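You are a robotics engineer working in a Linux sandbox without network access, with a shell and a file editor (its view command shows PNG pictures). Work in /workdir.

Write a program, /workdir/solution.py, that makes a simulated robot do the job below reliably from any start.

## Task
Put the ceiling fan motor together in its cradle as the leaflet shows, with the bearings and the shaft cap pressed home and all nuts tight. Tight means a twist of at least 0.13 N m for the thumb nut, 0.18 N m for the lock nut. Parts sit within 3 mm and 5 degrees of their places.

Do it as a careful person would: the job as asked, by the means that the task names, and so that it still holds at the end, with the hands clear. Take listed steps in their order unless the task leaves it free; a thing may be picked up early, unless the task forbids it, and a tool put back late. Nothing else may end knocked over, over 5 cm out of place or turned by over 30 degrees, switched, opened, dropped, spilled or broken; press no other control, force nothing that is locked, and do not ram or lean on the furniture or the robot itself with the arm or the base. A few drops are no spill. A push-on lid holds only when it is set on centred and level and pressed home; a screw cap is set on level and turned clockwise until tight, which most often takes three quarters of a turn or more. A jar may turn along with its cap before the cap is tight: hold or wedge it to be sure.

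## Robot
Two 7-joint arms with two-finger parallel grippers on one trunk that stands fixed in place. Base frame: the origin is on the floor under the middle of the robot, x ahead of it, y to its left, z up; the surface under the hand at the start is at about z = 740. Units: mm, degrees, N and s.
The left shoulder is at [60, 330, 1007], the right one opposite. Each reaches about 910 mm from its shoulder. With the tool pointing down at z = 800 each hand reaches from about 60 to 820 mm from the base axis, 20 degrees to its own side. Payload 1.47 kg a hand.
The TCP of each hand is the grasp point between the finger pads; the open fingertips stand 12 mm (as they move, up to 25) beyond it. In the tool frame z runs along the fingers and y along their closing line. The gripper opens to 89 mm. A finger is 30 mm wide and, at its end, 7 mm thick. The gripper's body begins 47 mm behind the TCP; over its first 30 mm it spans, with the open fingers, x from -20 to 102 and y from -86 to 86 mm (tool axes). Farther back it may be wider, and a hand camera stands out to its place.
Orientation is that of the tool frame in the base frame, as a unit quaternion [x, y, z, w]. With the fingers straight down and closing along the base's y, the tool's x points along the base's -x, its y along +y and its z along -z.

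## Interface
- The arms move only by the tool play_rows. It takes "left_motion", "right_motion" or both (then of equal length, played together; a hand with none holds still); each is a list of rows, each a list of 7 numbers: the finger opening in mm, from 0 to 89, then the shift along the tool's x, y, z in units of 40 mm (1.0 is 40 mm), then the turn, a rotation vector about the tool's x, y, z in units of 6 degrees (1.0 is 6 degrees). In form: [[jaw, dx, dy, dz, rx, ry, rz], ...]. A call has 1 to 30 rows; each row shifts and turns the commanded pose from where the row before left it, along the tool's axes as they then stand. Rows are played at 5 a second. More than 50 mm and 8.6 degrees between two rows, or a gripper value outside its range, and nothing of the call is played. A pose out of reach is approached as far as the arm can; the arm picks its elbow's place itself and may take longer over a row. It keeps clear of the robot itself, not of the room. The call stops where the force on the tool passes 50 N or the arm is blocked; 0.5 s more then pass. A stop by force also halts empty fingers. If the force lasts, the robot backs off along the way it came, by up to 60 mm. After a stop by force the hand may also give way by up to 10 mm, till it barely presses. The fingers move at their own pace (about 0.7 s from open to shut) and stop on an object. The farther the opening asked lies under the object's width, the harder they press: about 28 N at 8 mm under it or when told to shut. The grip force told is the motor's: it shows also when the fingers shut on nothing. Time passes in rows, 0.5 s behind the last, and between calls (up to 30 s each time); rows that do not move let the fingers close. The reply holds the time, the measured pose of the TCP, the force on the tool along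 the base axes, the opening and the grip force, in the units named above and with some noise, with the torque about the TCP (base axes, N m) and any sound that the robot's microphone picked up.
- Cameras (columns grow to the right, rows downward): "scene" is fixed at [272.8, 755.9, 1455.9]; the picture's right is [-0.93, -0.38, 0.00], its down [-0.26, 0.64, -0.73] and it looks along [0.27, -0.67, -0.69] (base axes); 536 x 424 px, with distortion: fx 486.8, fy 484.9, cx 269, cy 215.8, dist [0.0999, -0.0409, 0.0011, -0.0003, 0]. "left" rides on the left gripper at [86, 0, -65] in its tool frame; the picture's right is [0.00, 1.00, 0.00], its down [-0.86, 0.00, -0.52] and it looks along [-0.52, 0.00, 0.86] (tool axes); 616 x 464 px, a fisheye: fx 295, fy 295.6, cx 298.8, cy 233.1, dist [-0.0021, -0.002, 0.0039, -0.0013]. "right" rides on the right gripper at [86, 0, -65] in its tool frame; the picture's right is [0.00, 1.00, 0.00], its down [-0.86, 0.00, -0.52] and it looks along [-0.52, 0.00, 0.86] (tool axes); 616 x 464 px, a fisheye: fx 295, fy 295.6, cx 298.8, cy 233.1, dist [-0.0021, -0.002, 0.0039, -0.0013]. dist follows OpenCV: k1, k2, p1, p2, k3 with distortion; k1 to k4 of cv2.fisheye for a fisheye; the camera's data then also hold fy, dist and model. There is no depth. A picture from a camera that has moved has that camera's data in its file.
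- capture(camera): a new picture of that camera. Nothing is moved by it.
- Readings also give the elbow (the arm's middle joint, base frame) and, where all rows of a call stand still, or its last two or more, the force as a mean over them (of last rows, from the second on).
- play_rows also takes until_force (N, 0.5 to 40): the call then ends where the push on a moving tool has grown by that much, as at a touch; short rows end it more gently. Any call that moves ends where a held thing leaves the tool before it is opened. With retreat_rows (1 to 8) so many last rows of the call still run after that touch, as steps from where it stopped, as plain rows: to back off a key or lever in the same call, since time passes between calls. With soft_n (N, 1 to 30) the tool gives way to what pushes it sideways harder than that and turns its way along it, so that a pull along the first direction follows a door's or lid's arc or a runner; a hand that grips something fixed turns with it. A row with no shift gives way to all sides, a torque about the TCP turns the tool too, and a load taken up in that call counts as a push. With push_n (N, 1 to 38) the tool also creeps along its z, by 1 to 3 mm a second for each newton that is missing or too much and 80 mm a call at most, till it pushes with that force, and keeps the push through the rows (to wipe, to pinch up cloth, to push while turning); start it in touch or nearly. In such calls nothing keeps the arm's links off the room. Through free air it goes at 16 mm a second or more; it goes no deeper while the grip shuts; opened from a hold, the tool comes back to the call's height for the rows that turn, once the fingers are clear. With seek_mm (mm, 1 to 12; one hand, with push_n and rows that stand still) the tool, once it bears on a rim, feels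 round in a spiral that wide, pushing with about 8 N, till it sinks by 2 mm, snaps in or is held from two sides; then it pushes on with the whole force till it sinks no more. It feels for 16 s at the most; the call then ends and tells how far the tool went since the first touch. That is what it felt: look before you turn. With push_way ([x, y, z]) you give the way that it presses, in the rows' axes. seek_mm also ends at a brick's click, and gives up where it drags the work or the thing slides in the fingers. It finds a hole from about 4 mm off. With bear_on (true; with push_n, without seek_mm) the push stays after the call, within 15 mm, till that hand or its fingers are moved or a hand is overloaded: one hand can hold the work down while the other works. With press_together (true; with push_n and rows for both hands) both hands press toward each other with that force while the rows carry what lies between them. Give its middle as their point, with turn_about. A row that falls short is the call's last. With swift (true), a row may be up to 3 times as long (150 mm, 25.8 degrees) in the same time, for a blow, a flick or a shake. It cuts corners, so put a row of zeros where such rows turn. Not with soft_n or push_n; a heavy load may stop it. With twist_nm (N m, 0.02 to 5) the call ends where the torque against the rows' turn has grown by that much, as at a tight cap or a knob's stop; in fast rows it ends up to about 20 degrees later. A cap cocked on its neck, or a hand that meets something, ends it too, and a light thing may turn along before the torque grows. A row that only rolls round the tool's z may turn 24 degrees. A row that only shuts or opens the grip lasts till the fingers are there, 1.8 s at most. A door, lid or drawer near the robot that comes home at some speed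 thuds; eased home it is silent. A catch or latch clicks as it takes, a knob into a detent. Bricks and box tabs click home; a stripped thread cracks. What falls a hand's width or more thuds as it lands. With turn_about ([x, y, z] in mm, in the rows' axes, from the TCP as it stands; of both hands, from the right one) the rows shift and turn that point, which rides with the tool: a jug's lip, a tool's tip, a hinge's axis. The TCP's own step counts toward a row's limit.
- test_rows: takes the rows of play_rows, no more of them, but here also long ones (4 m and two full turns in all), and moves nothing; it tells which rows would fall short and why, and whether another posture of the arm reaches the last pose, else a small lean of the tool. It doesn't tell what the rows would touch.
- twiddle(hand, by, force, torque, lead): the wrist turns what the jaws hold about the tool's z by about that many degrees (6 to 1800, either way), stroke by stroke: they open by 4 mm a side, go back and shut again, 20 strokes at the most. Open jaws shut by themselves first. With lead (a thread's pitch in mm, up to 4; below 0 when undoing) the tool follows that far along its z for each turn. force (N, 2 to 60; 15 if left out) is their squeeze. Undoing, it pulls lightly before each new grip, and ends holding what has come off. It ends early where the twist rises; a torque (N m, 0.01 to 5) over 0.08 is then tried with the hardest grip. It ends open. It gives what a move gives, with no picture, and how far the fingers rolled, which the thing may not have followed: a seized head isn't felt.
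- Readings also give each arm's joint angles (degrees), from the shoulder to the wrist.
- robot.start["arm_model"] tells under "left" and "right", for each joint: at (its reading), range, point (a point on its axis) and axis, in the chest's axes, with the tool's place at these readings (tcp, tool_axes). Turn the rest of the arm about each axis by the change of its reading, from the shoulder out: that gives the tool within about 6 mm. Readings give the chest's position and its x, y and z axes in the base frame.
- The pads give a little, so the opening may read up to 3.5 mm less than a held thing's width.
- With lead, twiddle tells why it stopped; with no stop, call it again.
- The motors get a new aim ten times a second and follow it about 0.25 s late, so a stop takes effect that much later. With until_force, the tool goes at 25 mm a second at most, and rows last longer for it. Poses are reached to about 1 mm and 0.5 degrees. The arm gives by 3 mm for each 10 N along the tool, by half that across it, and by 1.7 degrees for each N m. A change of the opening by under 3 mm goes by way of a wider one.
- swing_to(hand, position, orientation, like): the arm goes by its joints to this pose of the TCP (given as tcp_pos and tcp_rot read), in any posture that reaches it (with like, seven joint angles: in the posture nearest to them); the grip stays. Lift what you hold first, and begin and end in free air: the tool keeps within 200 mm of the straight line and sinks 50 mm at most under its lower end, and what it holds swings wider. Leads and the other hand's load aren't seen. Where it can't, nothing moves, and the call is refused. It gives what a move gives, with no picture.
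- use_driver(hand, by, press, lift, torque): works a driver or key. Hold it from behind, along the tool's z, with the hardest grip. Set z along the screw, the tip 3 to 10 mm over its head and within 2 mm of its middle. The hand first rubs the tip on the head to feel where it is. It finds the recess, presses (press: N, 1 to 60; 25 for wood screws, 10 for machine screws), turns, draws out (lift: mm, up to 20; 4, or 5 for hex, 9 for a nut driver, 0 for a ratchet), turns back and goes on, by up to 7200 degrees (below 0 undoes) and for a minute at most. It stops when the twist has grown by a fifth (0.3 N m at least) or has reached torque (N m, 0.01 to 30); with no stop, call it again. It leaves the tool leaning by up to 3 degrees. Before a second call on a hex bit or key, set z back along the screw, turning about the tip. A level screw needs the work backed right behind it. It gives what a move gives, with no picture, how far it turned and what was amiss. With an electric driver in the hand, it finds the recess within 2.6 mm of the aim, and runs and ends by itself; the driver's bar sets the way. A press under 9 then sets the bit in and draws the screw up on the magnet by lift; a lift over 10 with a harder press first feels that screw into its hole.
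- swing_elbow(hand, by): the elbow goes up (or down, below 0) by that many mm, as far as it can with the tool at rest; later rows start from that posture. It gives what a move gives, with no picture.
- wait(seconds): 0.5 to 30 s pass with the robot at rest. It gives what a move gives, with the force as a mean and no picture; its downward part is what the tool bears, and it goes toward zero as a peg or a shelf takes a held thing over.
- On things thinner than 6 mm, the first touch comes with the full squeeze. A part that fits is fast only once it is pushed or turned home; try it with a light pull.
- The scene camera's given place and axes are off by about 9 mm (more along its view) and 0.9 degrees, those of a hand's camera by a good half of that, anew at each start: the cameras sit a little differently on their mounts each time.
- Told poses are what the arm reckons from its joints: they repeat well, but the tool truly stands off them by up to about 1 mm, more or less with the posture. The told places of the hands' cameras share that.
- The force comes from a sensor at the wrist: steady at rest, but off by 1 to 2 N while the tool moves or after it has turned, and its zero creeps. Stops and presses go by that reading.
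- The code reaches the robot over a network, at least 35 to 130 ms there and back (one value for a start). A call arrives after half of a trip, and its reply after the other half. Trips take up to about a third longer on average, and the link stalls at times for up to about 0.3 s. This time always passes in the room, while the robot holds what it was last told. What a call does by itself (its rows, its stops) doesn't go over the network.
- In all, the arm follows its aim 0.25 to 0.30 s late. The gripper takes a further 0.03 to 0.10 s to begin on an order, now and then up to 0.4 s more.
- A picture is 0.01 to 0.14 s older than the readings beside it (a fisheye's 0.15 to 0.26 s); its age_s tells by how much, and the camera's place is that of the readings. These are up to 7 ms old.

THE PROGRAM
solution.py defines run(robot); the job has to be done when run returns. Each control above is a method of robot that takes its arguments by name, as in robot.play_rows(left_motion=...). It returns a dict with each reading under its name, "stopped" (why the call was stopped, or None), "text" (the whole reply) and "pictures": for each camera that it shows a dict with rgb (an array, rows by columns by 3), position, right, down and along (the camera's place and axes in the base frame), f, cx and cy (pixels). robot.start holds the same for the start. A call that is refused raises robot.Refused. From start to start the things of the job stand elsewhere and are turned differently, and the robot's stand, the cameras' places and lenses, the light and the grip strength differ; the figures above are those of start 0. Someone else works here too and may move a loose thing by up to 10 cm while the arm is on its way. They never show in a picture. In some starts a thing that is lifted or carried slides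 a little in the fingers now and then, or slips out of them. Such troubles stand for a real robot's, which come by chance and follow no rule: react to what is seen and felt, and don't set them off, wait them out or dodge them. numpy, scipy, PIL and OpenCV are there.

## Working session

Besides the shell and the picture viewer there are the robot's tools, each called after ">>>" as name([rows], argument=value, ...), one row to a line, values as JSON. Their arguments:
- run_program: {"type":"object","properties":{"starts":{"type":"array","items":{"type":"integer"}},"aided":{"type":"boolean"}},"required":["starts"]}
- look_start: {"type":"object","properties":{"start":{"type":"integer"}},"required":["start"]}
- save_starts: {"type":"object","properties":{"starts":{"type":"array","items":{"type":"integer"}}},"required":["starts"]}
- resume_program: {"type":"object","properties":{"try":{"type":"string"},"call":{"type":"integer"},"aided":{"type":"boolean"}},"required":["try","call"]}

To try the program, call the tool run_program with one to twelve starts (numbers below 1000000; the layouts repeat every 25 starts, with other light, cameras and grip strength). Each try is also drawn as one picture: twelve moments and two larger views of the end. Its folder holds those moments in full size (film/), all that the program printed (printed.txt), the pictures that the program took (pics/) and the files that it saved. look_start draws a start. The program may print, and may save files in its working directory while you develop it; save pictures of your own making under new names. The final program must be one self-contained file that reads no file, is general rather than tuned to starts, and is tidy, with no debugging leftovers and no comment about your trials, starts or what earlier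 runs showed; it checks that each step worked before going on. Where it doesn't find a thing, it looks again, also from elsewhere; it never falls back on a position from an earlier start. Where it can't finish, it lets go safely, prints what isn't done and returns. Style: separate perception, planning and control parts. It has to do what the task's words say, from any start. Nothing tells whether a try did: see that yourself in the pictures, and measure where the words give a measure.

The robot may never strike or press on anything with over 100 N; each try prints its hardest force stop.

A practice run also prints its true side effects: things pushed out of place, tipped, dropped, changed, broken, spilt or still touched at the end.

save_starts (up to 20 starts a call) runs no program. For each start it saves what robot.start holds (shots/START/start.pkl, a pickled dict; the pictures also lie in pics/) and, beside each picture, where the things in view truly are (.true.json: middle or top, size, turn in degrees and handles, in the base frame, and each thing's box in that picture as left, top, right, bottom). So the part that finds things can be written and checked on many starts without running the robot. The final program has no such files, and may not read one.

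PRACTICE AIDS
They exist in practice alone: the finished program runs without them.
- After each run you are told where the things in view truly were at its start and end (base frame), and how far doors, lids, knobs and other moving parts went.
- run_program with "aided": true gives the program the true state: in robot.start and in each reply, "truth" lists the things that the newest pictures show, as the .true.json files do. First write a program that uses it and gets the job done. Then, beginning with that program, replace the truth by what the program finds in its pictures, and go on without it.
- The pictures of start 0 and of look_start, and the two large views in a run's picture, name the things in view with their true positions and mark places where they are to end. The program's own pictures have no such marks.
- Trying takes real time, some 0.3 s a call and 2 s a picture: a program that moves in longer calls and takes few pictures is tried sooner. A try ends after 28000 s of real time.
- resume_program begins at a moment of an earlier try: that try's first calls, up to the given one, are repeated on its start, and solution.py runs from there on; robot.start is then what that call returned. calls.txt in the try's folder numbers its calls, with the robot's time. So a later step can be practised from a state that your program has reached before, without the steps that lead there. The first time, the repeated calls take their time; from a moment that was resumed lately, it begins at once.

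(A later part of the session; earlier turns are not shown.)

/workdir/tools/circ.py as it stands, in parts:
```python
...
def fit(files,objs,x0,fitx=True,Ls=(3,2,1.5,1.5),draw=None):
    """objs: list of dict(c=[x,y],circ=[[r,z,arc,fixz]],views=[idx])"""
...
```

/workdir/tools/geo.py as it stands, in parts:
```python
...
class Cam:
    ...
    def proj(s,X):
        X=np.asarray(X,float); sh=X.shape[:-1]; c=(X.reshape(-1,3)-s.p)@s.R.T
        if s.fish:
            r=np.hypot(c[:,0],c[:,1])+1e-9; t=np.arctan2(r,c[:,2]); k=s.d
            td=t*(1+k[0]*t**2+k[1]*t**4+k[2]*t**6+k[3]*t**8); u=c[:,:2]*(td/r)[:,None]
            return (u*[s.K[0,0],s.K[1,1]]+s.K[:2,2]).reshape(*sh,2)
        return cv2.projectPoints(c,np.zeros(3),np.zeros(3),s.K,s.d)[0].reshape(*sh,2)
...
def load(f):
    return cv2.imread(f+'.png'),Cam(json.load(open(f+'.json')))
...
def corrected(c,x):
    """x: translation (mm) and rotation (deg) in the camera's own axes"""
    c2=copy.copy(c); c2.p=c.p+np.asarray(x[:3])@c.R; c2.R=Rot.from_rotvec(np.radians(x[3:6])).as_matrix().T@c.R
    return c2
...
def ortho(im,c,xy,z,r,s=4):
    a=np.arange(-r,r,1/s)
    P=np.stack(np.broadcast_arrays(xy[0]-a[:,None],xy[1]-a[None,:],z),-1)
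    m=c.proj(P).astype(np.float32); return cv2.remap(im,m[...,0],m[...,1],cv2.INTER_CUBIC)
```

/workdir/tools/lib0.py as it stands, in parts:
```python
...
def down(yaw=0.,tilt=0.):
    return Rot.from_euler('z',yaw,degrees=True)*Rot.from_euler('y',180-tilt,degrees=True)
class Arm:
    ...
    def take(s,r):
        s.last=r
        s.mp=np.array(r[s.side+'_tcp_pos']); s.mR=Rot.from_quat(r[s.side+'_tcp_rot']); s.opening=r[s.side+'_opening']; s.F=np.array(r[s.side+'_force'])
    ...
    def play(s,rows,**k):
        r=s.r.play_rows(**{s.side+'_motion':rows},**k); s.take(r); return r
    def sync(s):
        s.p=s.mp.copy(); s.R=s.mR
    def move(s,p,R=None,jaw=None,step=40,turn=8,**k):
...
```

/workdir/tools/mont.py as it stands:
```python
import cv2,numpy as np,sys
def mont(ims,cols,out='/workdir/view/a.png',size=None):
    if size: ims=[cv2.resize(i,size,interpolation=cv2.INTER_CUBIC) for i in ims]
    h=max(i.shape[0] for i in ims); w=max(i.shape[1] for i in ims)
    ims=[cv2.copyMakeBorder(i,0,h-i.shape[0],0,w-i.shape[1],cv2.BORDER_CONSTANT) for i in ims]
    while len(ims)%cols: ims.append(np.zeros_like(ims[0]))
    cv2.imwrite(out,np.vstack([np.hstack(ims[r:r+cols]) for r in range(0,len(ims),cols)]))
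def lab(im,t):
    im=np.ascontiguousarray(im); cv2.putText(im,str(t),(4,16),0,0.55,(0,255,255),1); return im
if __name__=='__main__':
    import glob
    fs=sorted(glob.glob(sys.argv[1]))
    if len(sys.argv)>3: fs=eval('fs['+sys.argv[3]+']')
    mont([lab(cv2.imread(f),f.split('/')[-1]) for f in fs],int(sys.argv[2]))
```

View /workdir/view/a.png

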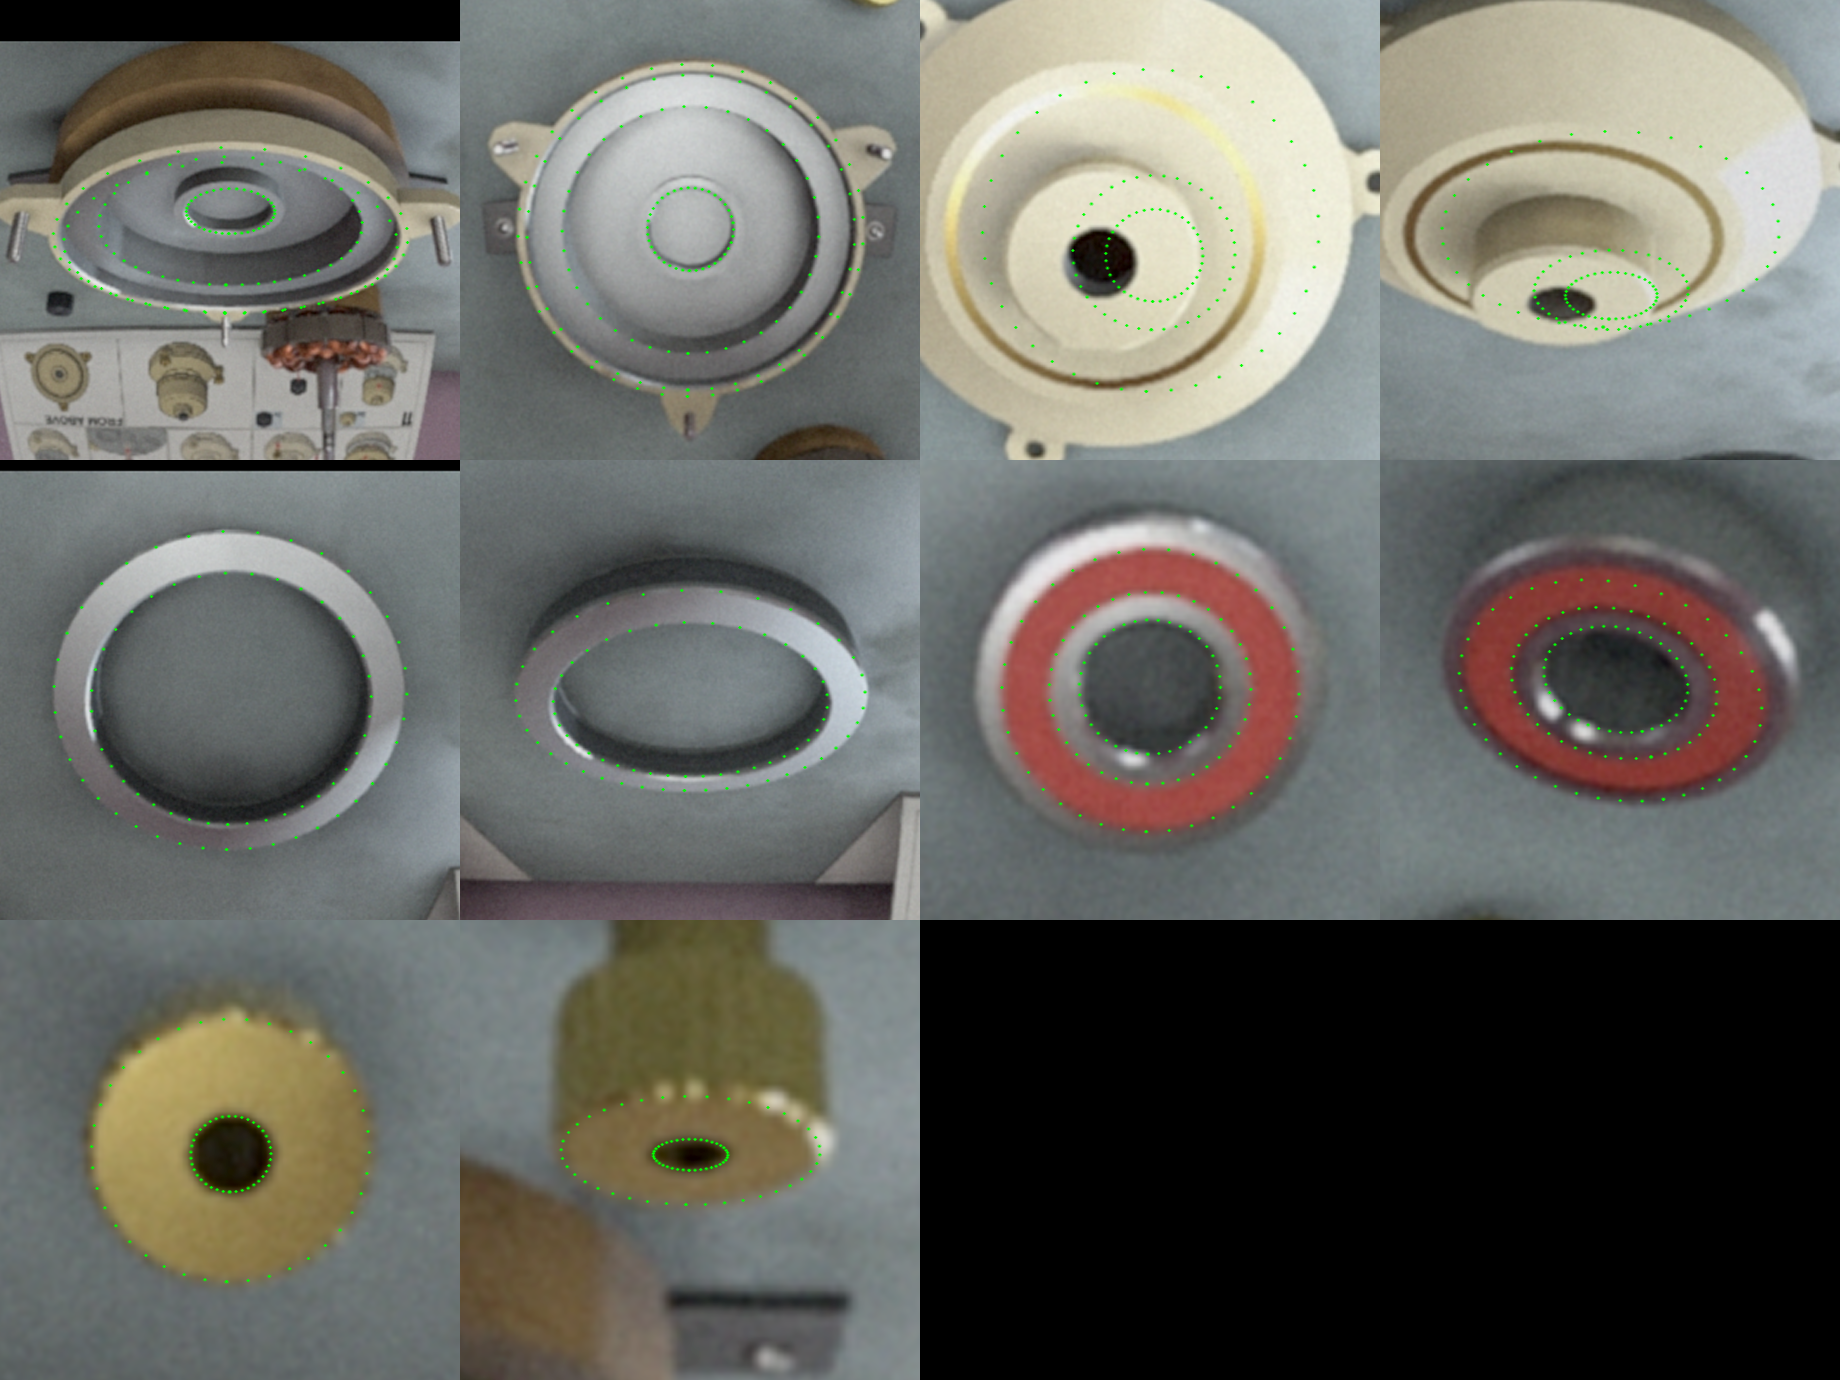

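```bash
cd /workdir; python3 - <<'E'
import sys,glob; sys.path.insert(0,'/workdir/tools')
from circ import *; from mont import *
x=[-1.89,-1.81,2.27,0.14,-0.25,-0.43]
ns=[4,7,9,11,14,16,20,22,26,28,41,43,45,49]
files=['/workdir/runs/005_start0/pics/%03d_left'%n for n in ns]+['/workdir/runs/004_start0/pics/%03d_left'%n for n in (52,54)]
objs=[dict(name='cover',c=[581,70],circ=[[64,778,'far'],[61,778,None],[49,770,None],[16.5,760,None],[20.5,760,None]],views=[13,0,1,2,3,4,14,15]),
dict(name='top',c=[422,302],circ=[[7.8,780,None,1],[20,780,None],[37,766,'near'],[39,766,'near'],[64,750,'near']],views=[6,7]),
dict(name='ring',c=[711,403],circ=[[60,756,None,1],[47.5,756,None]],views=[8,9]),
dict(name='red',c=[416,85],circ=[[6,750,None],[13.5,750,None],[8.5,750,None]],views=[10,12]),
dict(name='nut',c=[477,139],circ=[[3,765,None],[9.5,765,None]],views=[11,12]),
]
x,O,ims=fit(files,objs,x,Ls=(4,3,3,2,2,1.5),draw=2)
mont(ims[:4],4)
print('RIGHT')
files=['/workdir/runs/004_start0/pics/%03d_right'%n for n in (89,91,94,97,99,103,106,109,112)]+['/workdir/runs/005_start0/pics/%03d_right'%n for n in (54,56)]
for f in files:
    im,c=load(f)
    print(f[-9:],np.round(c.proj([[548,-84,756],[589,-246,809],[432,-272,754],[703,-126,751],[718,-49,754]])).tolist())
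E
```

```text
x [-4.59 -3.78  1.   -0.34  0.61 -0.67]
cover [581.82  69.74]
   r 64.91 z 776.98  n 302 med 0.32
   r 60.96 z 775.64  n 566 med 0.45
   r 49.05 z 768.44  n 640 med 0.44
   r 17.53 z 754.93  n 626 med 0.48
   r 20.84 z 757.36  n 567 med 0.29
top [419.94 301.35]
   r 7.65 z 780.00  n 176 med 0.27
   r 20.69 z 780.24  n 141 med 0.25
   r 35.77 z 764.79  n 90 med 0.17
   r 38.71 z 765.02  n 90 med 0.19
   r 64.15 z 751.82  n 88 med 0.23
ring [709.84 403.34]
   r 59.53 z 756.00  n 149 med 0.26
   r 47.18 z 754.64  n 165 med 0.31
red [414.59  84.43]
   r 6.27 z 749.51  n 162 med 0.33
   r 12.99 z 751.69  n 135 med 0.27
   r 8.86 z 750.29  n 168 med 0.27
nut [476.17 137.3 ]
   r 2.72 z 764.19  n 179 med 0.25
   r 9.50 z 763.98  n 144 med 0.43
RIGHT
089_right [[301.0, 154.0], [18.0, 277.0], [4.0, 15.0], [248.0, 349.0], [343.0, 362.0]]
091_right [[303.0, 149.0], [-43.0, 283.0], [3.0, 6.0], [234.0, 418.0], [355.0, 435.0]]
094_right [[299.0, 161.0], [58.0, 280.0], [-69.0, 53.0], [255.0, 270.0], [335.0, 279.0]]
097_right [[511.0, 102.0], [300.0, 159.0], [259.0, -79.0], [430.0, 266.0], [490.0, 276.0]]
099_right [[533.0, 93.0], [300.0, 175.0], [235.0, -148.0], [418.0, 206.0], [474.0, 218.0]]
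103_right [[541.0, 324.0], [343.0, 454.0], [302.0, 155.0], [434.0, 419.0], [486.0, 413.0]]
106_right [[256.0, -58.0], [-47.0, 98.0], [10.0, -93.0], [197.0, 228.0], [324.0, 252.0]]
109_right [[422.0, -21.0], [30.0, 86.0], [84.0, -130.0], [325.0, 251.0], [437.0, 271.0]]
112_right [[516.0, -1.0], [273.0, -8.0], [244.0, -161.0], [444.0, 190.0], [515.0, 212.0]]
054_right [[618.0, -116.0], [158.0, -220.0], [178.0, -269.0], [482.0, 104.0], [562.0, 148.0]]
056_right [[324.0, -254.0], [-147.0, 76.0], [-64.0, -141.0], [216.0, 141.0], [390.0, 171.0]]
```

View /workdir/view/a.png

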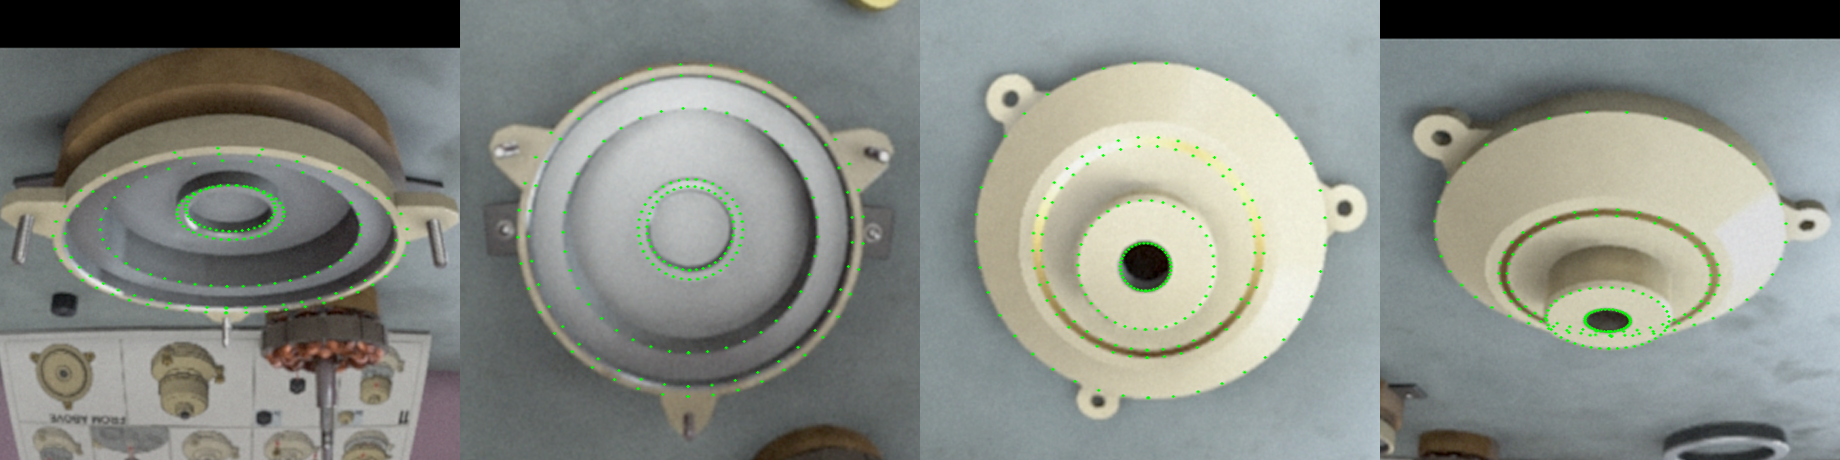

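```bash
cd /workdir; python3 - <<'E'
import sys,glob; sys.path.insert(0,'/workdir/tools')
from circ import *; from mont import *
files=['/workdir/runs/004_start0/pics/%03d_right'%n for n in (89,91,94,97,99,103,106,109,112)]+['/workdir/runs/005_start0/pics/%03d_right'%n for n in (54,56)]
x=[-1,-1.5,0,-0.3,0.3,-0.9]
objs=[dict(name='carrier',c=[548,-84],circ=[[5.3,756,None,1],[11.5,756,None],[52,743,None]],views=[1,2,0]),
dict(name='socket',c=[546.5,-114],circ=[[14,752,None],[16.5,752,None]],views=[1,2,0]),
dict(name='canopy',c=[589,-246],circ=[[4.5,809,None,1],[18,809,None],[46,795,'near'],[50,790,'near']],views=[3,4]),
dict(name='lock',c=[432,-272],circ=[[5.2,754,None,1],[11.5,754,None,1]],views=[5]),
dict(name='blue',c=[703,-126],circ=[[7.7,751,None],[10,751,None,1],[14.5,751,None]],views=[10,6,7]),
dict(name='cap',c=[718,-49],circ=[[2,754,None,1],[9.5,753,'far']],views=[10,6,7]),
]
x,O,ims=fit(files,objs,x,Ls=(4,3,3,2,2,1.5),draw=2)
im,c=load(files[1]); o=ortho(im,corrected(c,x),O[0][0],752,57.5,4)
for k in range(-50,51,10): cv2.line(o,(230+k*4,0),(230+k*4,460),(0,200,200),1) if k%20==0 else 0
for k in range(-40,51,20): cv2.line(o,(0,230+k*4),(460,230+k*4),(0,200,200),1)
mont(ims+[o],4)
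E
```

```text
x [-1.6698e+02 -5.9000e-01 -2.7300e+00 -1.5000e-01 -5.0000e-02 -7.1000e-01]
carrier [ 547.09 -249.56]
   r 5.43 z 756.00  n 270 med 0.27
   r 11.28 z 756.10  n 254 med 0.21
   r 53.10 z 742.68  n 228 med 0.14
socket [ 547.23 -278.53]
   r 15.39 z 751.80  n 206 med 0.31
   r 15.39 z 751.80  n 204 med 0.34
canopy [ 588.   -411.53]
   r 4.65 z 809.00  n 130 med 0.21
   r 18.19 z 806.29  n 121 med 0.29
   r 45.90 z 792.39  n 67 med 0.17
   r 50.56 z 786.19  n 64 med 0.23
lock [ 430.22 -438.65]
   r 5.40 z 754.00  n 90 med 0.22
   r 11.62 z 754.00  n 89 med 0.22
blue [ 704.97 -292.37]
   r 7.73 z 748.98  n 221 med 0.26
   r 8.86 z 751.00  n 182 med 0.36
   r 16.15 z 748.65  n 166 med 0.40
cap [ 720.09 -212.89]
   r 2.12 z 754.00  n 205 med 0.22
   r 9.86 z 752.01  n 110 med 0.16
```

View /workdir/view/a.png

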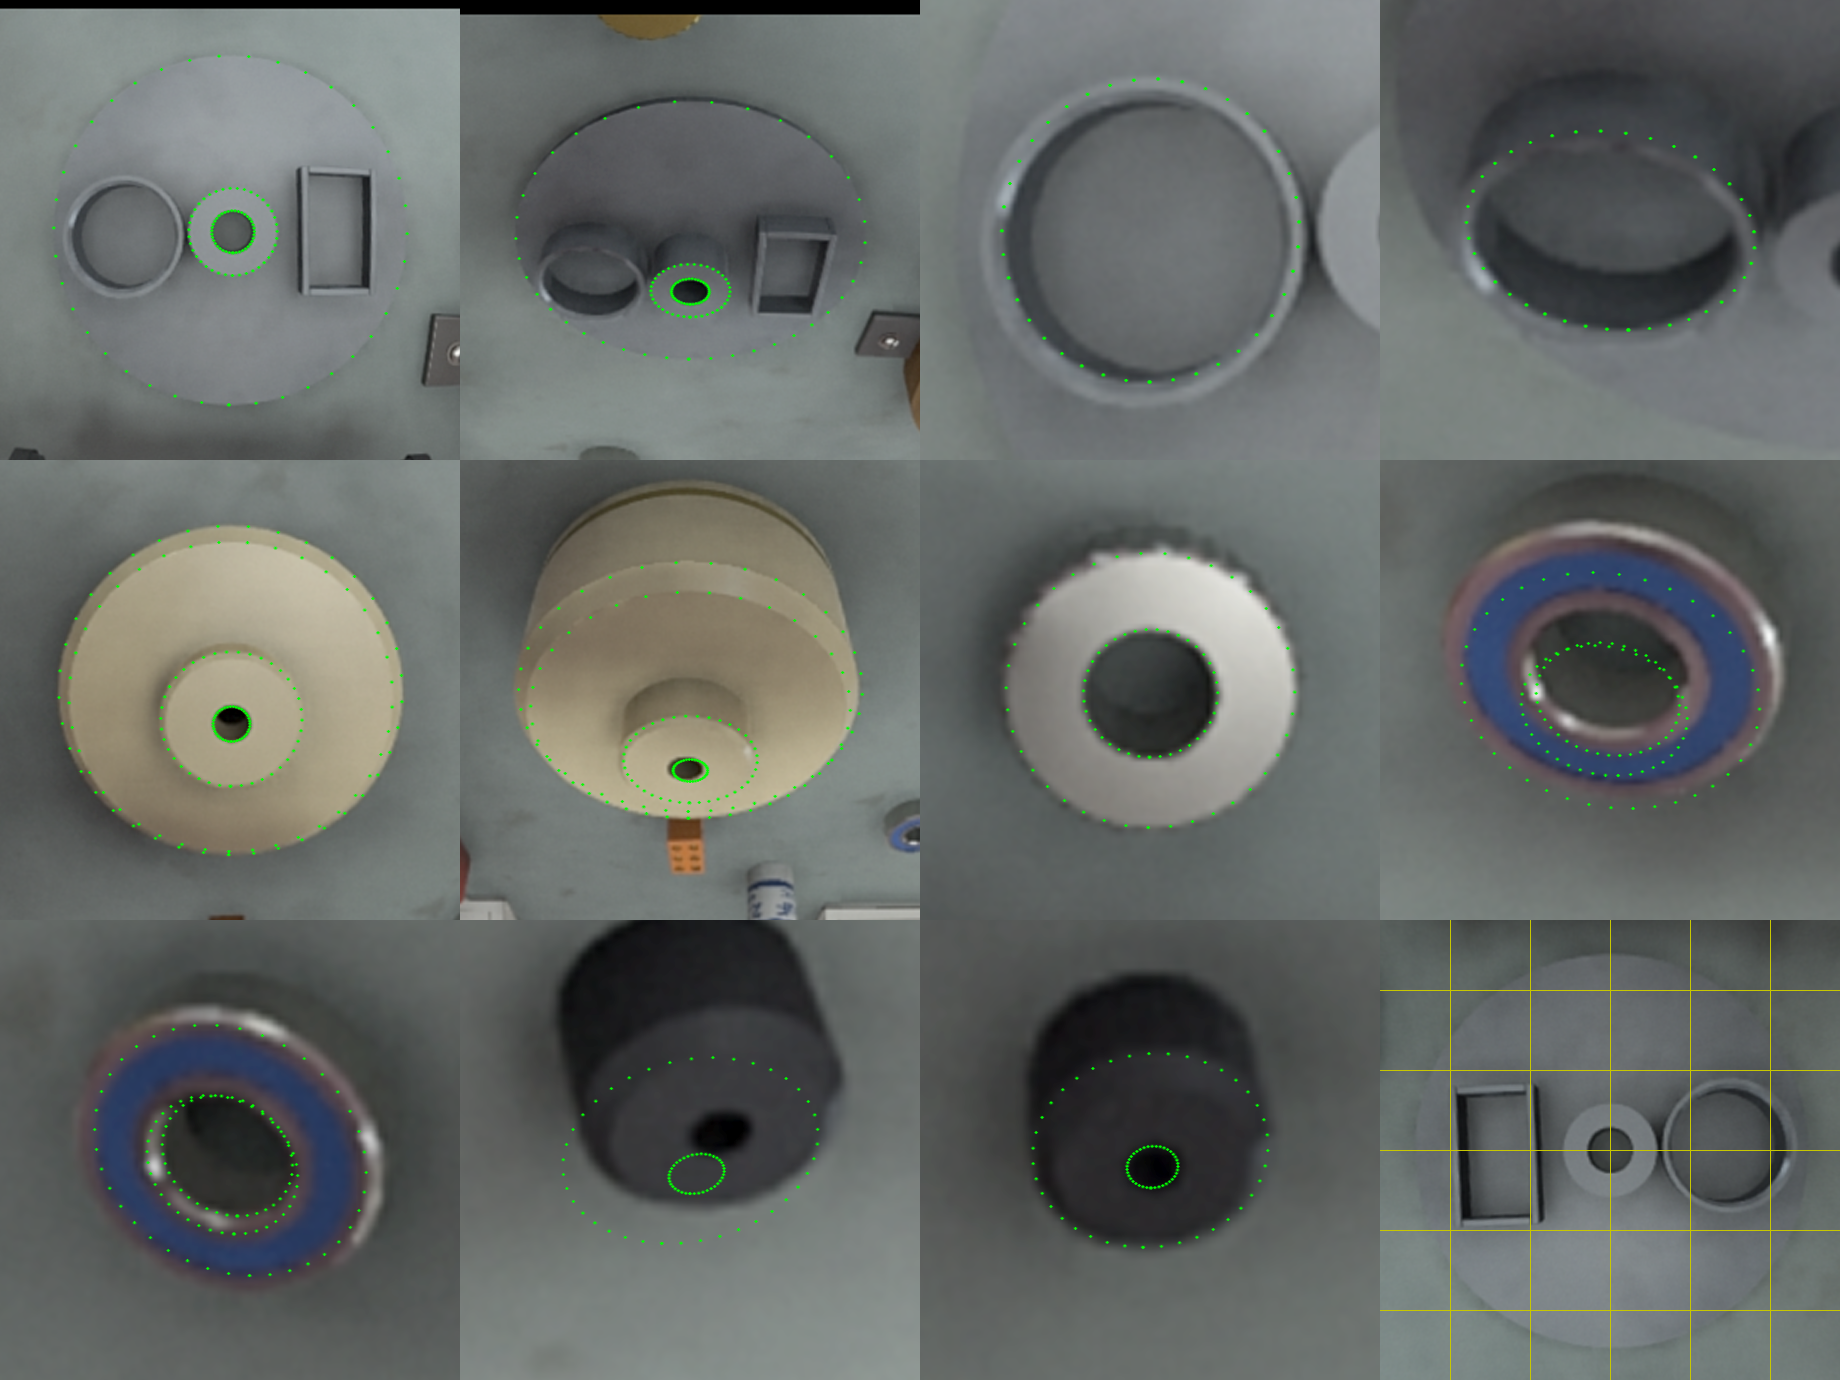

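```bash
cd /workdir; cat >> tools/lib0.py <<'E'
    def fine(s,p,R=None,n=3,tol=0.25):
        R=s.R if R is None else R; p=np.array(p,float)
        s.move(p,R)
        for i in range(n):
            e=p-s.mp
            if np.linalg.norm(e)<tol: break
            rows=s.rows(s.p+e*0.8,s.R,s.jaw); s.play(rows); s.p=s.p+e*0.8
        print('   fine',np.round(s.mp-p,2))
    def grip(s,jaw):
        s.jaw=jaw; r=s.play([[jaw,0,0,0,0,0,0]]*2); s.say('grip %s'%jaw); return r
    def say(s,t):
        r=s.last; tx=r['text'].split('\n'); k=[i for i,l in enumerate(tx) if l.startswith('chest axes')]
        print(t,'| p',s.mp,'F',s.F,'M',r[s.side+'_moment'],'open',s.opening,r[s.side+'_finger_force'],'|',' / '.join(tx[k[0]+1:]) if k else '')
    def touch(s,d,f=4,step=1.5):
        d=np.array(d,float); s.play(s.rows(s.p+d,s.R,s.jaw,step=max(step,np.linalg.norm(d)/29.5)),until_force=f); s.say('touch')
        if s.last['stopped']: s.sync()
        else: s.p=s.p+d
    def push(s,f,n=8,**k):
        s.play([[s.jaw,0,0,0,0,0,0]]*n,push_n=f,push_way=[float(v) for v in s.R.inv().apply([0,0,-1])],**k); s.say('push %s %s'%(f,k)); s.sync()
    def up(s,h,**k): s.move(s.p+[0,0,h],**k)
    def pic(s): return s.r.capture(camera=s.side)
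def tip(w): return 25.1-56+np.sqrt(56**2-((w-17)/2)**2)
def truth(robot,*names):
    T={}
    for c in ('scene','left','right'):
        for t in robot.capture(camera=c).get('truth',[]): T[t['name'],tuple(t['centre'])]=t
    for t in T.values():
        if t['name'] in names: print('TRUE',t['name'],t['centre'],t['yaw'],t['tilt'],t['foot_top_z'])
    return list(T.values())
E
cat tools/lib0.py > solution.py; cat >> solution.py <<'E'
def run(robot):
    L=Arm(robot,'left'); Rr=Arm(robot,'right')
    Rr.move([400,-400,1050],down())
    C=np.array([581,70.])
    L.move([416,85,800],down(30),50); L.fine([416,85,746+tip(32)]); L.grip(0); L.up(60); L.pic()
    L.move([*C,830]); L.fine([*C,766+tip(32)]); L.pic()
    L.touch([0,0,-15],4); L.push(10); L.push(20); L.push(30)
    L.grip(45); L.up(15); L.grip(10); truth(robot,'red bearing')
    L.touch([0,0,-25],4); L.push(10); L.push(20); L.push(30);L.push(38); L.up(60); truth(robot,'red bearing')
    L.move([600,300,860],down(30),60)
    L.move([711,403,800],down(30),60); L.fine([711,403,743+tip(74)]); L.pic()
    for j in (70,75,80,89): L.grip(j)
    L.up(10); L.take(robot.wait(seconds=0.5)); L.say('lifted'); L.pic(); truth(robot,'rotor ring')
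    L.touch([0,0,-15],4); L.grip(60); L.up(60)
E
```

```text
(no output)
```

>>> run_program(starts=[0], aided=true)

```text
start 0: the program ran to its end; ended at 60 s after 54 calls; force stops 1, the hardest at 50 N; side effects: none; picture: runs/006_start0/film.png
truly, at the start (base frame, mm): rotor ring middle [711.0, 403.0, 748.0], turned -102.0 degrees; wound fan stator middle [725.0, 140.0, 825.0], turned -90.0 degrees; top cover middle [420.0, 312.0, 760.0], turned 12.0 degrees; capacitor carrier middle [548.0, -84.0, 748.0], turned -87.0 degrees; round capacitor middle [763.0, -196.0, 762.0], turned -70.0 degrees; terminal block middle [709.0, -244.0, 752.0], turned 94.0 degrees; canopy middle [589.0, -246.0, 774.0], turned -95.0 degrees; thumb nut middle [462.0, 43.0, 752.0], turned 96.0 degrees; thumb nut middle [477.0, 139.0, 752.0], turned 152.0 degrees; thumb nut middle [463.0, -92.0, 752.0], turned 140.0 degrees; red bearing middle [416.0, 85.0, 745.0], turned -180.0 degrees; blue bearing middle [703.0, -126.0, 745.0], turned 5.0 degrees; lock nut middle [432.0, -272.0, 747.0], turned -127.0 degrees; shaft cap middle [718.0, -49.0, 747.0], turned -34.0 degrees; bottom cover middle [591.0, 70.0, 771.0], turned -90.0 degrees; black knob nut middle [502.0, -520.0, 858.0], turned -90.0 degrees
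truly, at the end (base frame, mm): rotor ring middle [707.0, 406.0, 748.0], turned -99.0 degrees; wound fan stator middle [725.0, 140.0, 825.0], turned -90.0 degrees; top cover middle [420.0, 312.0, 760.0], turned 12.0 degrees; capacitor carrier middle [548.0, -84.0, 748.0], turned -87.0 degrees; round capacitor middle [763.0, -196.0, 762.0], turned -70.0 degrees; terminal block middle [709.0, -244.0, 752.0], turned 94.0 degrees; canopy middle [589.0, -246.0, 774.0], turned -95.0 degrees; thumb nut middle [462.0, 43.0, 752.0], turned 96.0 degrees; thumb nut middle [477.0, 139.0, 752.0], turned 152.0 degrees; thumb nut middle [463.0, -92.0, 752.0], turned 140.0 degrees; red bearing middle [319.0, 99.0, 745.0], turned -175.0 degrees; blue bearing middle [703.0, -126.0, 745.0], turned 5.0 degrees; lock nut middle [432.0, -272.0, 747.0], turned -127.0 degrees; shaft cap middle [718.0, -49.0, 747.0], turned -34.0 degrees; ring nut middle [577.0, 500.0, 747.0], turned -90.0 degrees; driver board middle [667.0, 565.0, 747.0], turned -90.0 degrees
0.07, -0.01] open 42.0 28.5 | 
push 20 {} | p [581.6  70.  775.3] F [-8.3  4.5 19.9] M [0.39, 0.4, 0.04] open 42.0 27.9 | 
push 30 {} | p [581.6  70.  775.3] F [-13.9   7.5  30.4] M [0.28, 0.41, 0.05] open 42.0 27.9 | 
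push 38 {} | p [581.7  70.  775.2] F [-18.1   9.4  37.6] M [0.34, 0.44, 0.19] open 42.0 27.9 | 
left to [581.7  70.  835.2] err [ -1.4   0.4 -21.4] rot [0. 0. 0.] F [ 0.  -0.1 -2.6] open 42.0 
   SHORT: chest axes: [[1.0, 0.0, -0.0001], [0.0, 1.0, 0.0], [0.0001, 0.0, 1.0]]
TRUE red bearing [319.0, 99.0, 745.0] -175.0 0 [740.0, 750.0]
left to [600 300 860] err [ 1.4 -1.2  0.2] rot [-0.   0.  -0.2] F [ 0.3 -0.3  0.3] open 59.5 
left to [711 403 800] err [ 2.  -0.7  0.9] rot [ 0.1  0.  -0.2] F [-0.1 -0.4 -0.1] open 59.5 
left to [711.  403.  760.3] err [-0.7 -0.9  0.9] rot [-0.   0.9 -0.2] F [-0.4  0.4  2.1] open 59.5 stopped in row 1 (left hand): the force on the tool passed its limit at 50 N (the readings are from after the stop); the commanded pose is now the measured one
   SHORT: stopped in row 1 (left hand): the force on the tool passed its limit at 50 N (the readings are from after the stop); the commanded pose is now the measured one
   fine [-0.2  -0.4   0.69]
grip 70 | p [710.6 402.3 760.1] F [-0.1  0.4 -1.7] M [0.12, 0.01, 0.01] open 68.9 0.1 | stops so far: 1, the hardest at 50 N
grip 75 | p [710.6 402.1 760.3] F [-0.4 -0.4 -2.6] M [-0.01, 0.01, 0.0] open 73.9 0.0 | stops so far: 1, the hardest at 50 N
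grip 80 | p [710.7 402.4 760.5] F [-0.1 -0.3 -1.6] M [0.05, 0.02, 0.02] open 79.9 0.0 | stops so far: 1, the hardest at 50 N
grip 89 | p [710.4 402.3 760.6] F [-0.2 -0.1  1.5] M [-0.05, 0.0, -0.01] open 89.5 0.1 | stops so far: 1, the hardest at 50 N
left to [710.9 404.3 769.4] err [-0.1 -0.2  0. ] rot [-0.1 -0.4 -0.1] F [-0.3  0.2  0.1] open 88.8 
lifted | p [710.7 403.7 769.3] F [0.2 0.1 0.4] M [-0.01, 0.04, -0.01] open 88.8 0.0 | stops so far: 1, the hardest at 50 N
TRUE rotor ring [710.0, 402.0, 748.0] -103.0 0 [740.0, 756.0]
touch | p [711.  403.8 768.1] F [-0.4  0.2  0.6] M [-0.04, -0.04, 0.0] open 88.8 0.2 | stops so far: 1, the hardest at 50 N / stopped in row 4 (left hand): the force on the tool changed by as much as was asked; the commanded pose now lies on the row's line, as far along as the tool got
grip 60 | p [710.8 404.1 769. ] F [-1.4  0.1  2.7] M [-0.06, -0.1, -0.03] open 60.0 0.1 | stops so far: 1, the hardest at 50 N
left to [711.  403.8 828.1] err [-0.8 -0.4 -0.3] rot [-0.1 -0.   0. ] F [ 0.1 -0.4 -0.6] open 60.0
```

```bash
cd /workdir; cat > tools/last.sh <<'E'
#!/bin/bash
d=$(ls -d /workdir/runs/* | tail -1); echo $d; grep -v "^left to\|^right to" $d/printed.txt | cut -c1-${1:-330}
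E
chmod +x tools/last.sh; tools/last.sh
```

```text
/workdir/runs/006_start0
   fine [ 0.5 -0.2 -0.2]
grip 0 | p [416.5  84.8 770.4] F [ 0.1  0.2 -0.5] M [-0.05, 0.01, 0.0] open 0.0 22.2 | 
   fine [0.  0.5 0.7]
touch | p [580.4  69.9 783.1] F [-0.1  0.3  0.5] M [-0.02, 0.02, -0.01] open 0.0 22.8 | stopped in row 9 (left hand): the force on the tool changed by as much as was asked; the commanded pose now lies on the row's line, as far along as the tool got
push 10 {} | p [581.1  69.6 782.8] F [-4.7  3.2 10.2] M [-0.04, 0.28, -0.05] open 0.0 22.0 | 
push 20 {} | p [581.2  69.6 782.7] F [-7.7  4.5 18.8] M [-0.05, 0.49, -0.09] open 0.0 21.8 | 
push 30 {} | p [581.4  69.7 782.6] F [-13.4   7.9  30.5] M [-0.09, 0.79, -0.13] open 0.0 21.9 | 
grip 45 | p [581.5  69.2 782. ] F [0.3 0.3 0. ] M [-0.04, 0.04, 0.01] open 44.4 0.0 | 
   SHORT: chest axes: [[1.0, 0.0, 0.0], [0.0, 1.0, 0.0], [0.0, 0.0, 1.0]]
grip 10 | p [580.   69.5 780.1] F [-1.1  1.3  2.4] M [-0.04, 0.09, 0.0] open 42.0 28.1 | 
TRUE red bearing [319.0, 99.0, 745.0] -175.0 0 [740.0, 750.0]
touch | p [580.3  69.5 780.1] F [ 0.2 -0.4  0.5] M [-0.05, -0.03, 0.0] open 42.0 28.3 | stopped in row 3 (left hand): the force on the tool changed by as much as was asked; the commanded pose now lies on the row's line, as far along as the tool got
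push 10 {} | p [580.4  69.3 780.1] F [-5.   2.5 10.3] M [0.05, 0.07, -0.01] open 42.0 28.5 | 
push 20 {} | p [581.6  70.  775.3] F [-8.3  4.5 19.9] M [0.39, 0.4, 0.04] open 42.0 27.9 | 
push 30 {} | p [581.6  70.  775.3] F [-13.9   7.5  30.4] M [0.28, 0.41, 0.05] open 42.0 27.9 | 
push 38 {} | p [581.7  70.  775.2] F [-18.1   9.4  37.6] M [0.34, 0.44, 0.19] open 42.0 27.9 | 
   SHORT: chest axes: [[1.0, 0.0, -0.0001], [0.0, 1.0, 0.0], [0.0001, 0.0, 1.0]]
TRUE red bearing [319.0, 99.0, 745.0] -175.0 0 [740.0, 750.0]
   SHORT: stopped in row 1 (left hand): the force on the tool passed its limit at 50 N (the readings are from after the stop); the commanded pose is now the measured one
   fine [-0.2  -0.4   0.69]
grip 70 | p [710.6 402.3 760.1] F [-0.1  0.4 -1.7] M [0.12, 0.01, 0.01] open 68.9 0.1 | stops so far: 1, the hardest at 50 N
grip 75 | p [710.6 402.1 760.3] F [-0.4 -0.4 -2.6] M [-0.01, 0.01, 0.0] open 73.9 0.0 | stops so far: 1, the hardest at 50 N
grip 80 | p [710.7 402.4 760.5] F [-0.1 -0.3 -1.6] M [0.05, 0.02, 0.02] open 79.9 0.0 | stops so far: 1, the hardest at 50 N
grip 89 | p [710.4 402.3 760.6] F [-0.2 -0.1  1.5] M [-0.05, 0.0, -0.01] open 89.5 0.1 | stops so far: 1, the hardest at 50 N
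lifted | p [710.7 403.7 769.3] F [0.2 0.1 0.4] M [-0.01, 0.04, -0.01] open 88.8 0.0 | stops so far: 1, the hardest at 50 N
TRUE rotor ring [710.0, 402.0, 748.0] -103.0 0 [740.0, 756.0]
touch | p [711.  403.8 768.1] F [-0.4  0.2  0.6] M [-0.04, -0.04, 0.0] open 88.8 0.2 | stops so far: 1, the hardest at 50 N / stopped in row 4 (left hand): the force on the tool changed by as much as was asked; the commanded pose now lies on the row's line, as far along as the tool got
grip 60 | p [710.8 404.1 769. ] F [-1.4  0.1  2.7] M [-0.06, -0.1, -0.03] open 60.0 0.1 | stops so far: 1, the hardest at 50 N
```

```bash
cd /workdir; ls runs/006_start0/pics/*.png | xargs -n1 basename | tr '\n' ' '; ls runs/006_start0/film; python3 - <<'E'
import sys,glob; sys.path.insert(0,'/workdir/tools')
from mont import *
l=sorted(glob.glob('/workdir/runs/006_start0/pics/*left.png')); r=sorted(glob.glob('/workdir/runs/006_start0/pics/*scene.png')); f=sorted(glob.glob('/workdir/runs/006_start0/film/*'))
fs=[l[-3],l[-2],r[-1]]
mont([lab(cv2.imread(f),f.split('/')[-1]) for f in fs],3)
print([cv2.imread(x).shape for x in f])
E
```

```text
000_left.png 000_right.png 000_scene.png 010_left.png 017_left.png 027_scene.png 028_left.png 029_right.png 038_scene.png 039_left.png 040_right.png 048_left.png 057_left.png 058_scene.png 059_left.png 060_right.png 00_0s.png
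01_6s.png
02_11s.png
03_24s.png
04_28s.png
05_34s.png
06_39s.png
07_40s.png
08_45s.png
09_56s.png
10_56s.png
11_60s.png
[(400, 640, 3), (400, 640, 3), (400, 640, 3), (400, 640, 3), (400, 640, 3), (400, 640, 3), (400, 640, 3), (400, 640, 3), (400, 640, 3), (400, 640, 3), (400, 640, 3), (400, 640, 3)]
```

View /workdir/view/a.png

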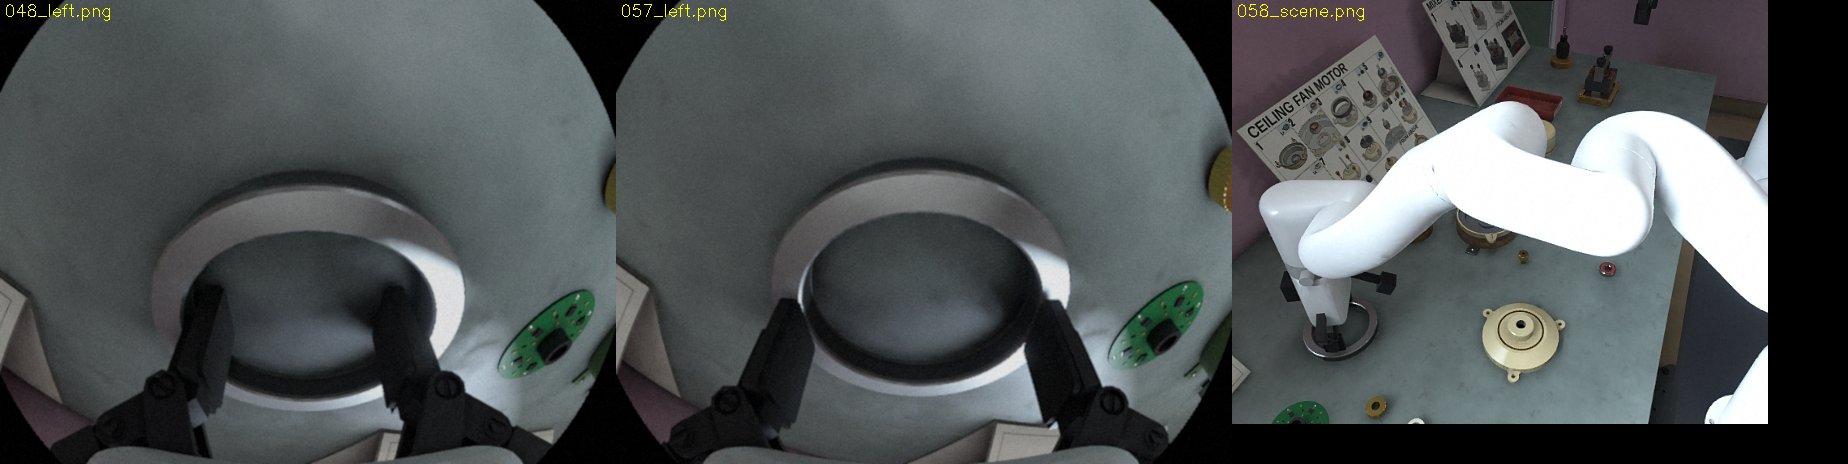

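View /workdir/runs/006_start0/film.png

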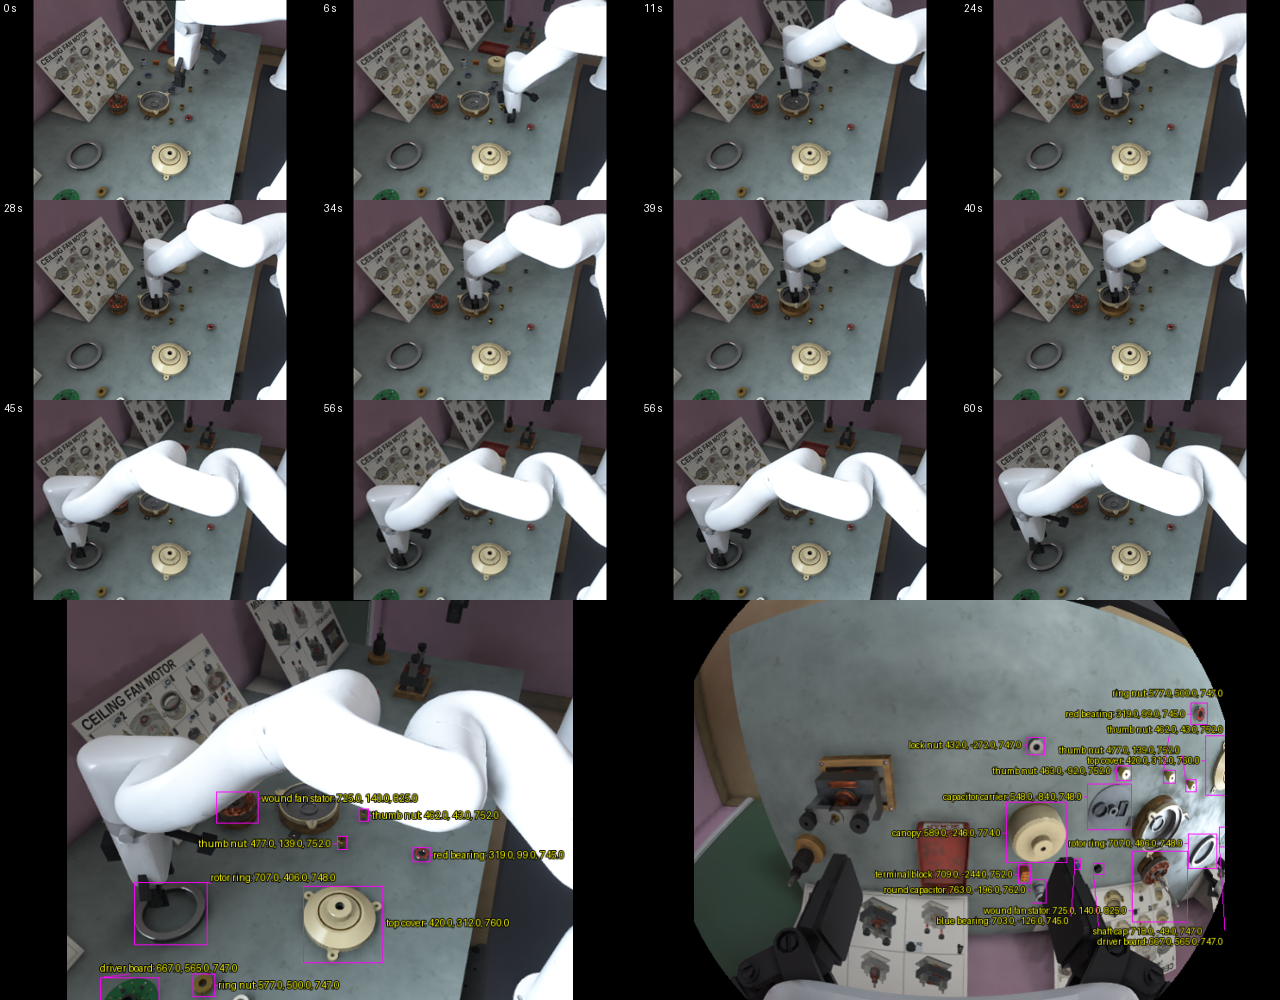

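```bash
cd /workdir; python3 - <<'E'
s=open('tools/lib0.py').read()
s=s.replace("s.say('push %s %s'%(f,k)); s.sync()","s.say('push %s %s'%(f,k)); s.sync(); s.loaded=True")
s=s.replace("    def up(s,h,**k): s.move(s.p+[0,0,h],**k)\n","""    def up(s,h,**k): s.move(s.p+[0,0,h],**k)
    def relax(s):
        for i in range(8):
            if s.F[2]<3: break
            s.play(s.rows(s.p+[0,0,s.F[2]*0.3],s.R,s.jaw))
        s.sync(); s.say('relaxed %d'%i)
""")
open('tools/lib0.py','w').write(s)
E
cat tools/lib0.py > solution.py; cat >> solution.py <<'E'
def find(robot,A,name):
    return [t for t in A.pic()['truth'] if t['name']==name][0]
def run(robot):
    L=Arm(robot,'left'); Rr=Arm(robot,'right')
    L.move([450,100,1000],down(0),30)
    Rr.move([450,-130,1030],down(90-180,0)*Rot.identity())
    Rr.move([450,-150,1030],down(0,0))
    Rr.move([450,-90,1100],Rot.from_euler('x',75,degrees=True)*down(-90))
    Rr.pic()
    L.move([450,100,1000],down(90),30); Rr.pic()
    L.move([450,100,1000],down(90),89); Rr.pic()
    Rr.move([400,-400,1050],down())
    C=np.array([581,70.])
    L.move([416,85,830],down(30),50); c=find(robot,L,'red bearing')['centre']
    L.move([*c[:2],800]); c=find(robot,L,'red bearing')['centre']
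    L.fine([*c[:2],746+tip(32)]); L.grip(0); L.up(60); L.pic()
    L.move([*C,830]); L.fine([*C,766+tip(32)]); L.pic()
    L.touch([0,0,-15],4); L.push(10); L.push(20); L.push(30); L.relax()
    L.grip(45); L.up(15); L.grip(10); truth(robot,'red bearing')
    L.touch([0,0,-25],4); L.push(10); L.push(20); L.push(30);L.push(38); L.relax(); L.up(60); truth(robot,'red bearing')
    L.move([600,300,860],down(30),60)
    L.move([711,403,800],down(30),60); c=find(robot,L,'rotor ring')['centre']; L.fine([*c[:2],741.5+tip(64)],n=0); 
    L.grip(70); L.grip(76)
    L.up(15); L.take(robot.wait(seconds=0.5)); L.say('lifted'); L.pic(); truth(robot,'rotor ring')
    L.take(robot.wait(seconds=5)); L.say('lifted');  truth(robot,'rotor ring')
    L.touch([0,0,-20],4); L.grip(60); L.up(60)
    c=np.array(find(robot,L,'rotor ring')['centre']); y=L.R.apply([0,1,0])
    p=c+y*53.5; L.move([*p[:2],800],jaw=30); L.fine([*p[:2],749+tip(13)]); L.grip(0); L.up(15)
    L.take(robot.wait(seconds=0.5)); L.say('lifted'); L.pic(); truth(robot,'rotor ring')
    L.take(robot.wait(seconds=5)); L.say('lifted');  truth(robot,'rotor ring')
    L.touch([0,0,-20],4); L.grip(30); L.up(60)
E
```

```text
(no output)
```

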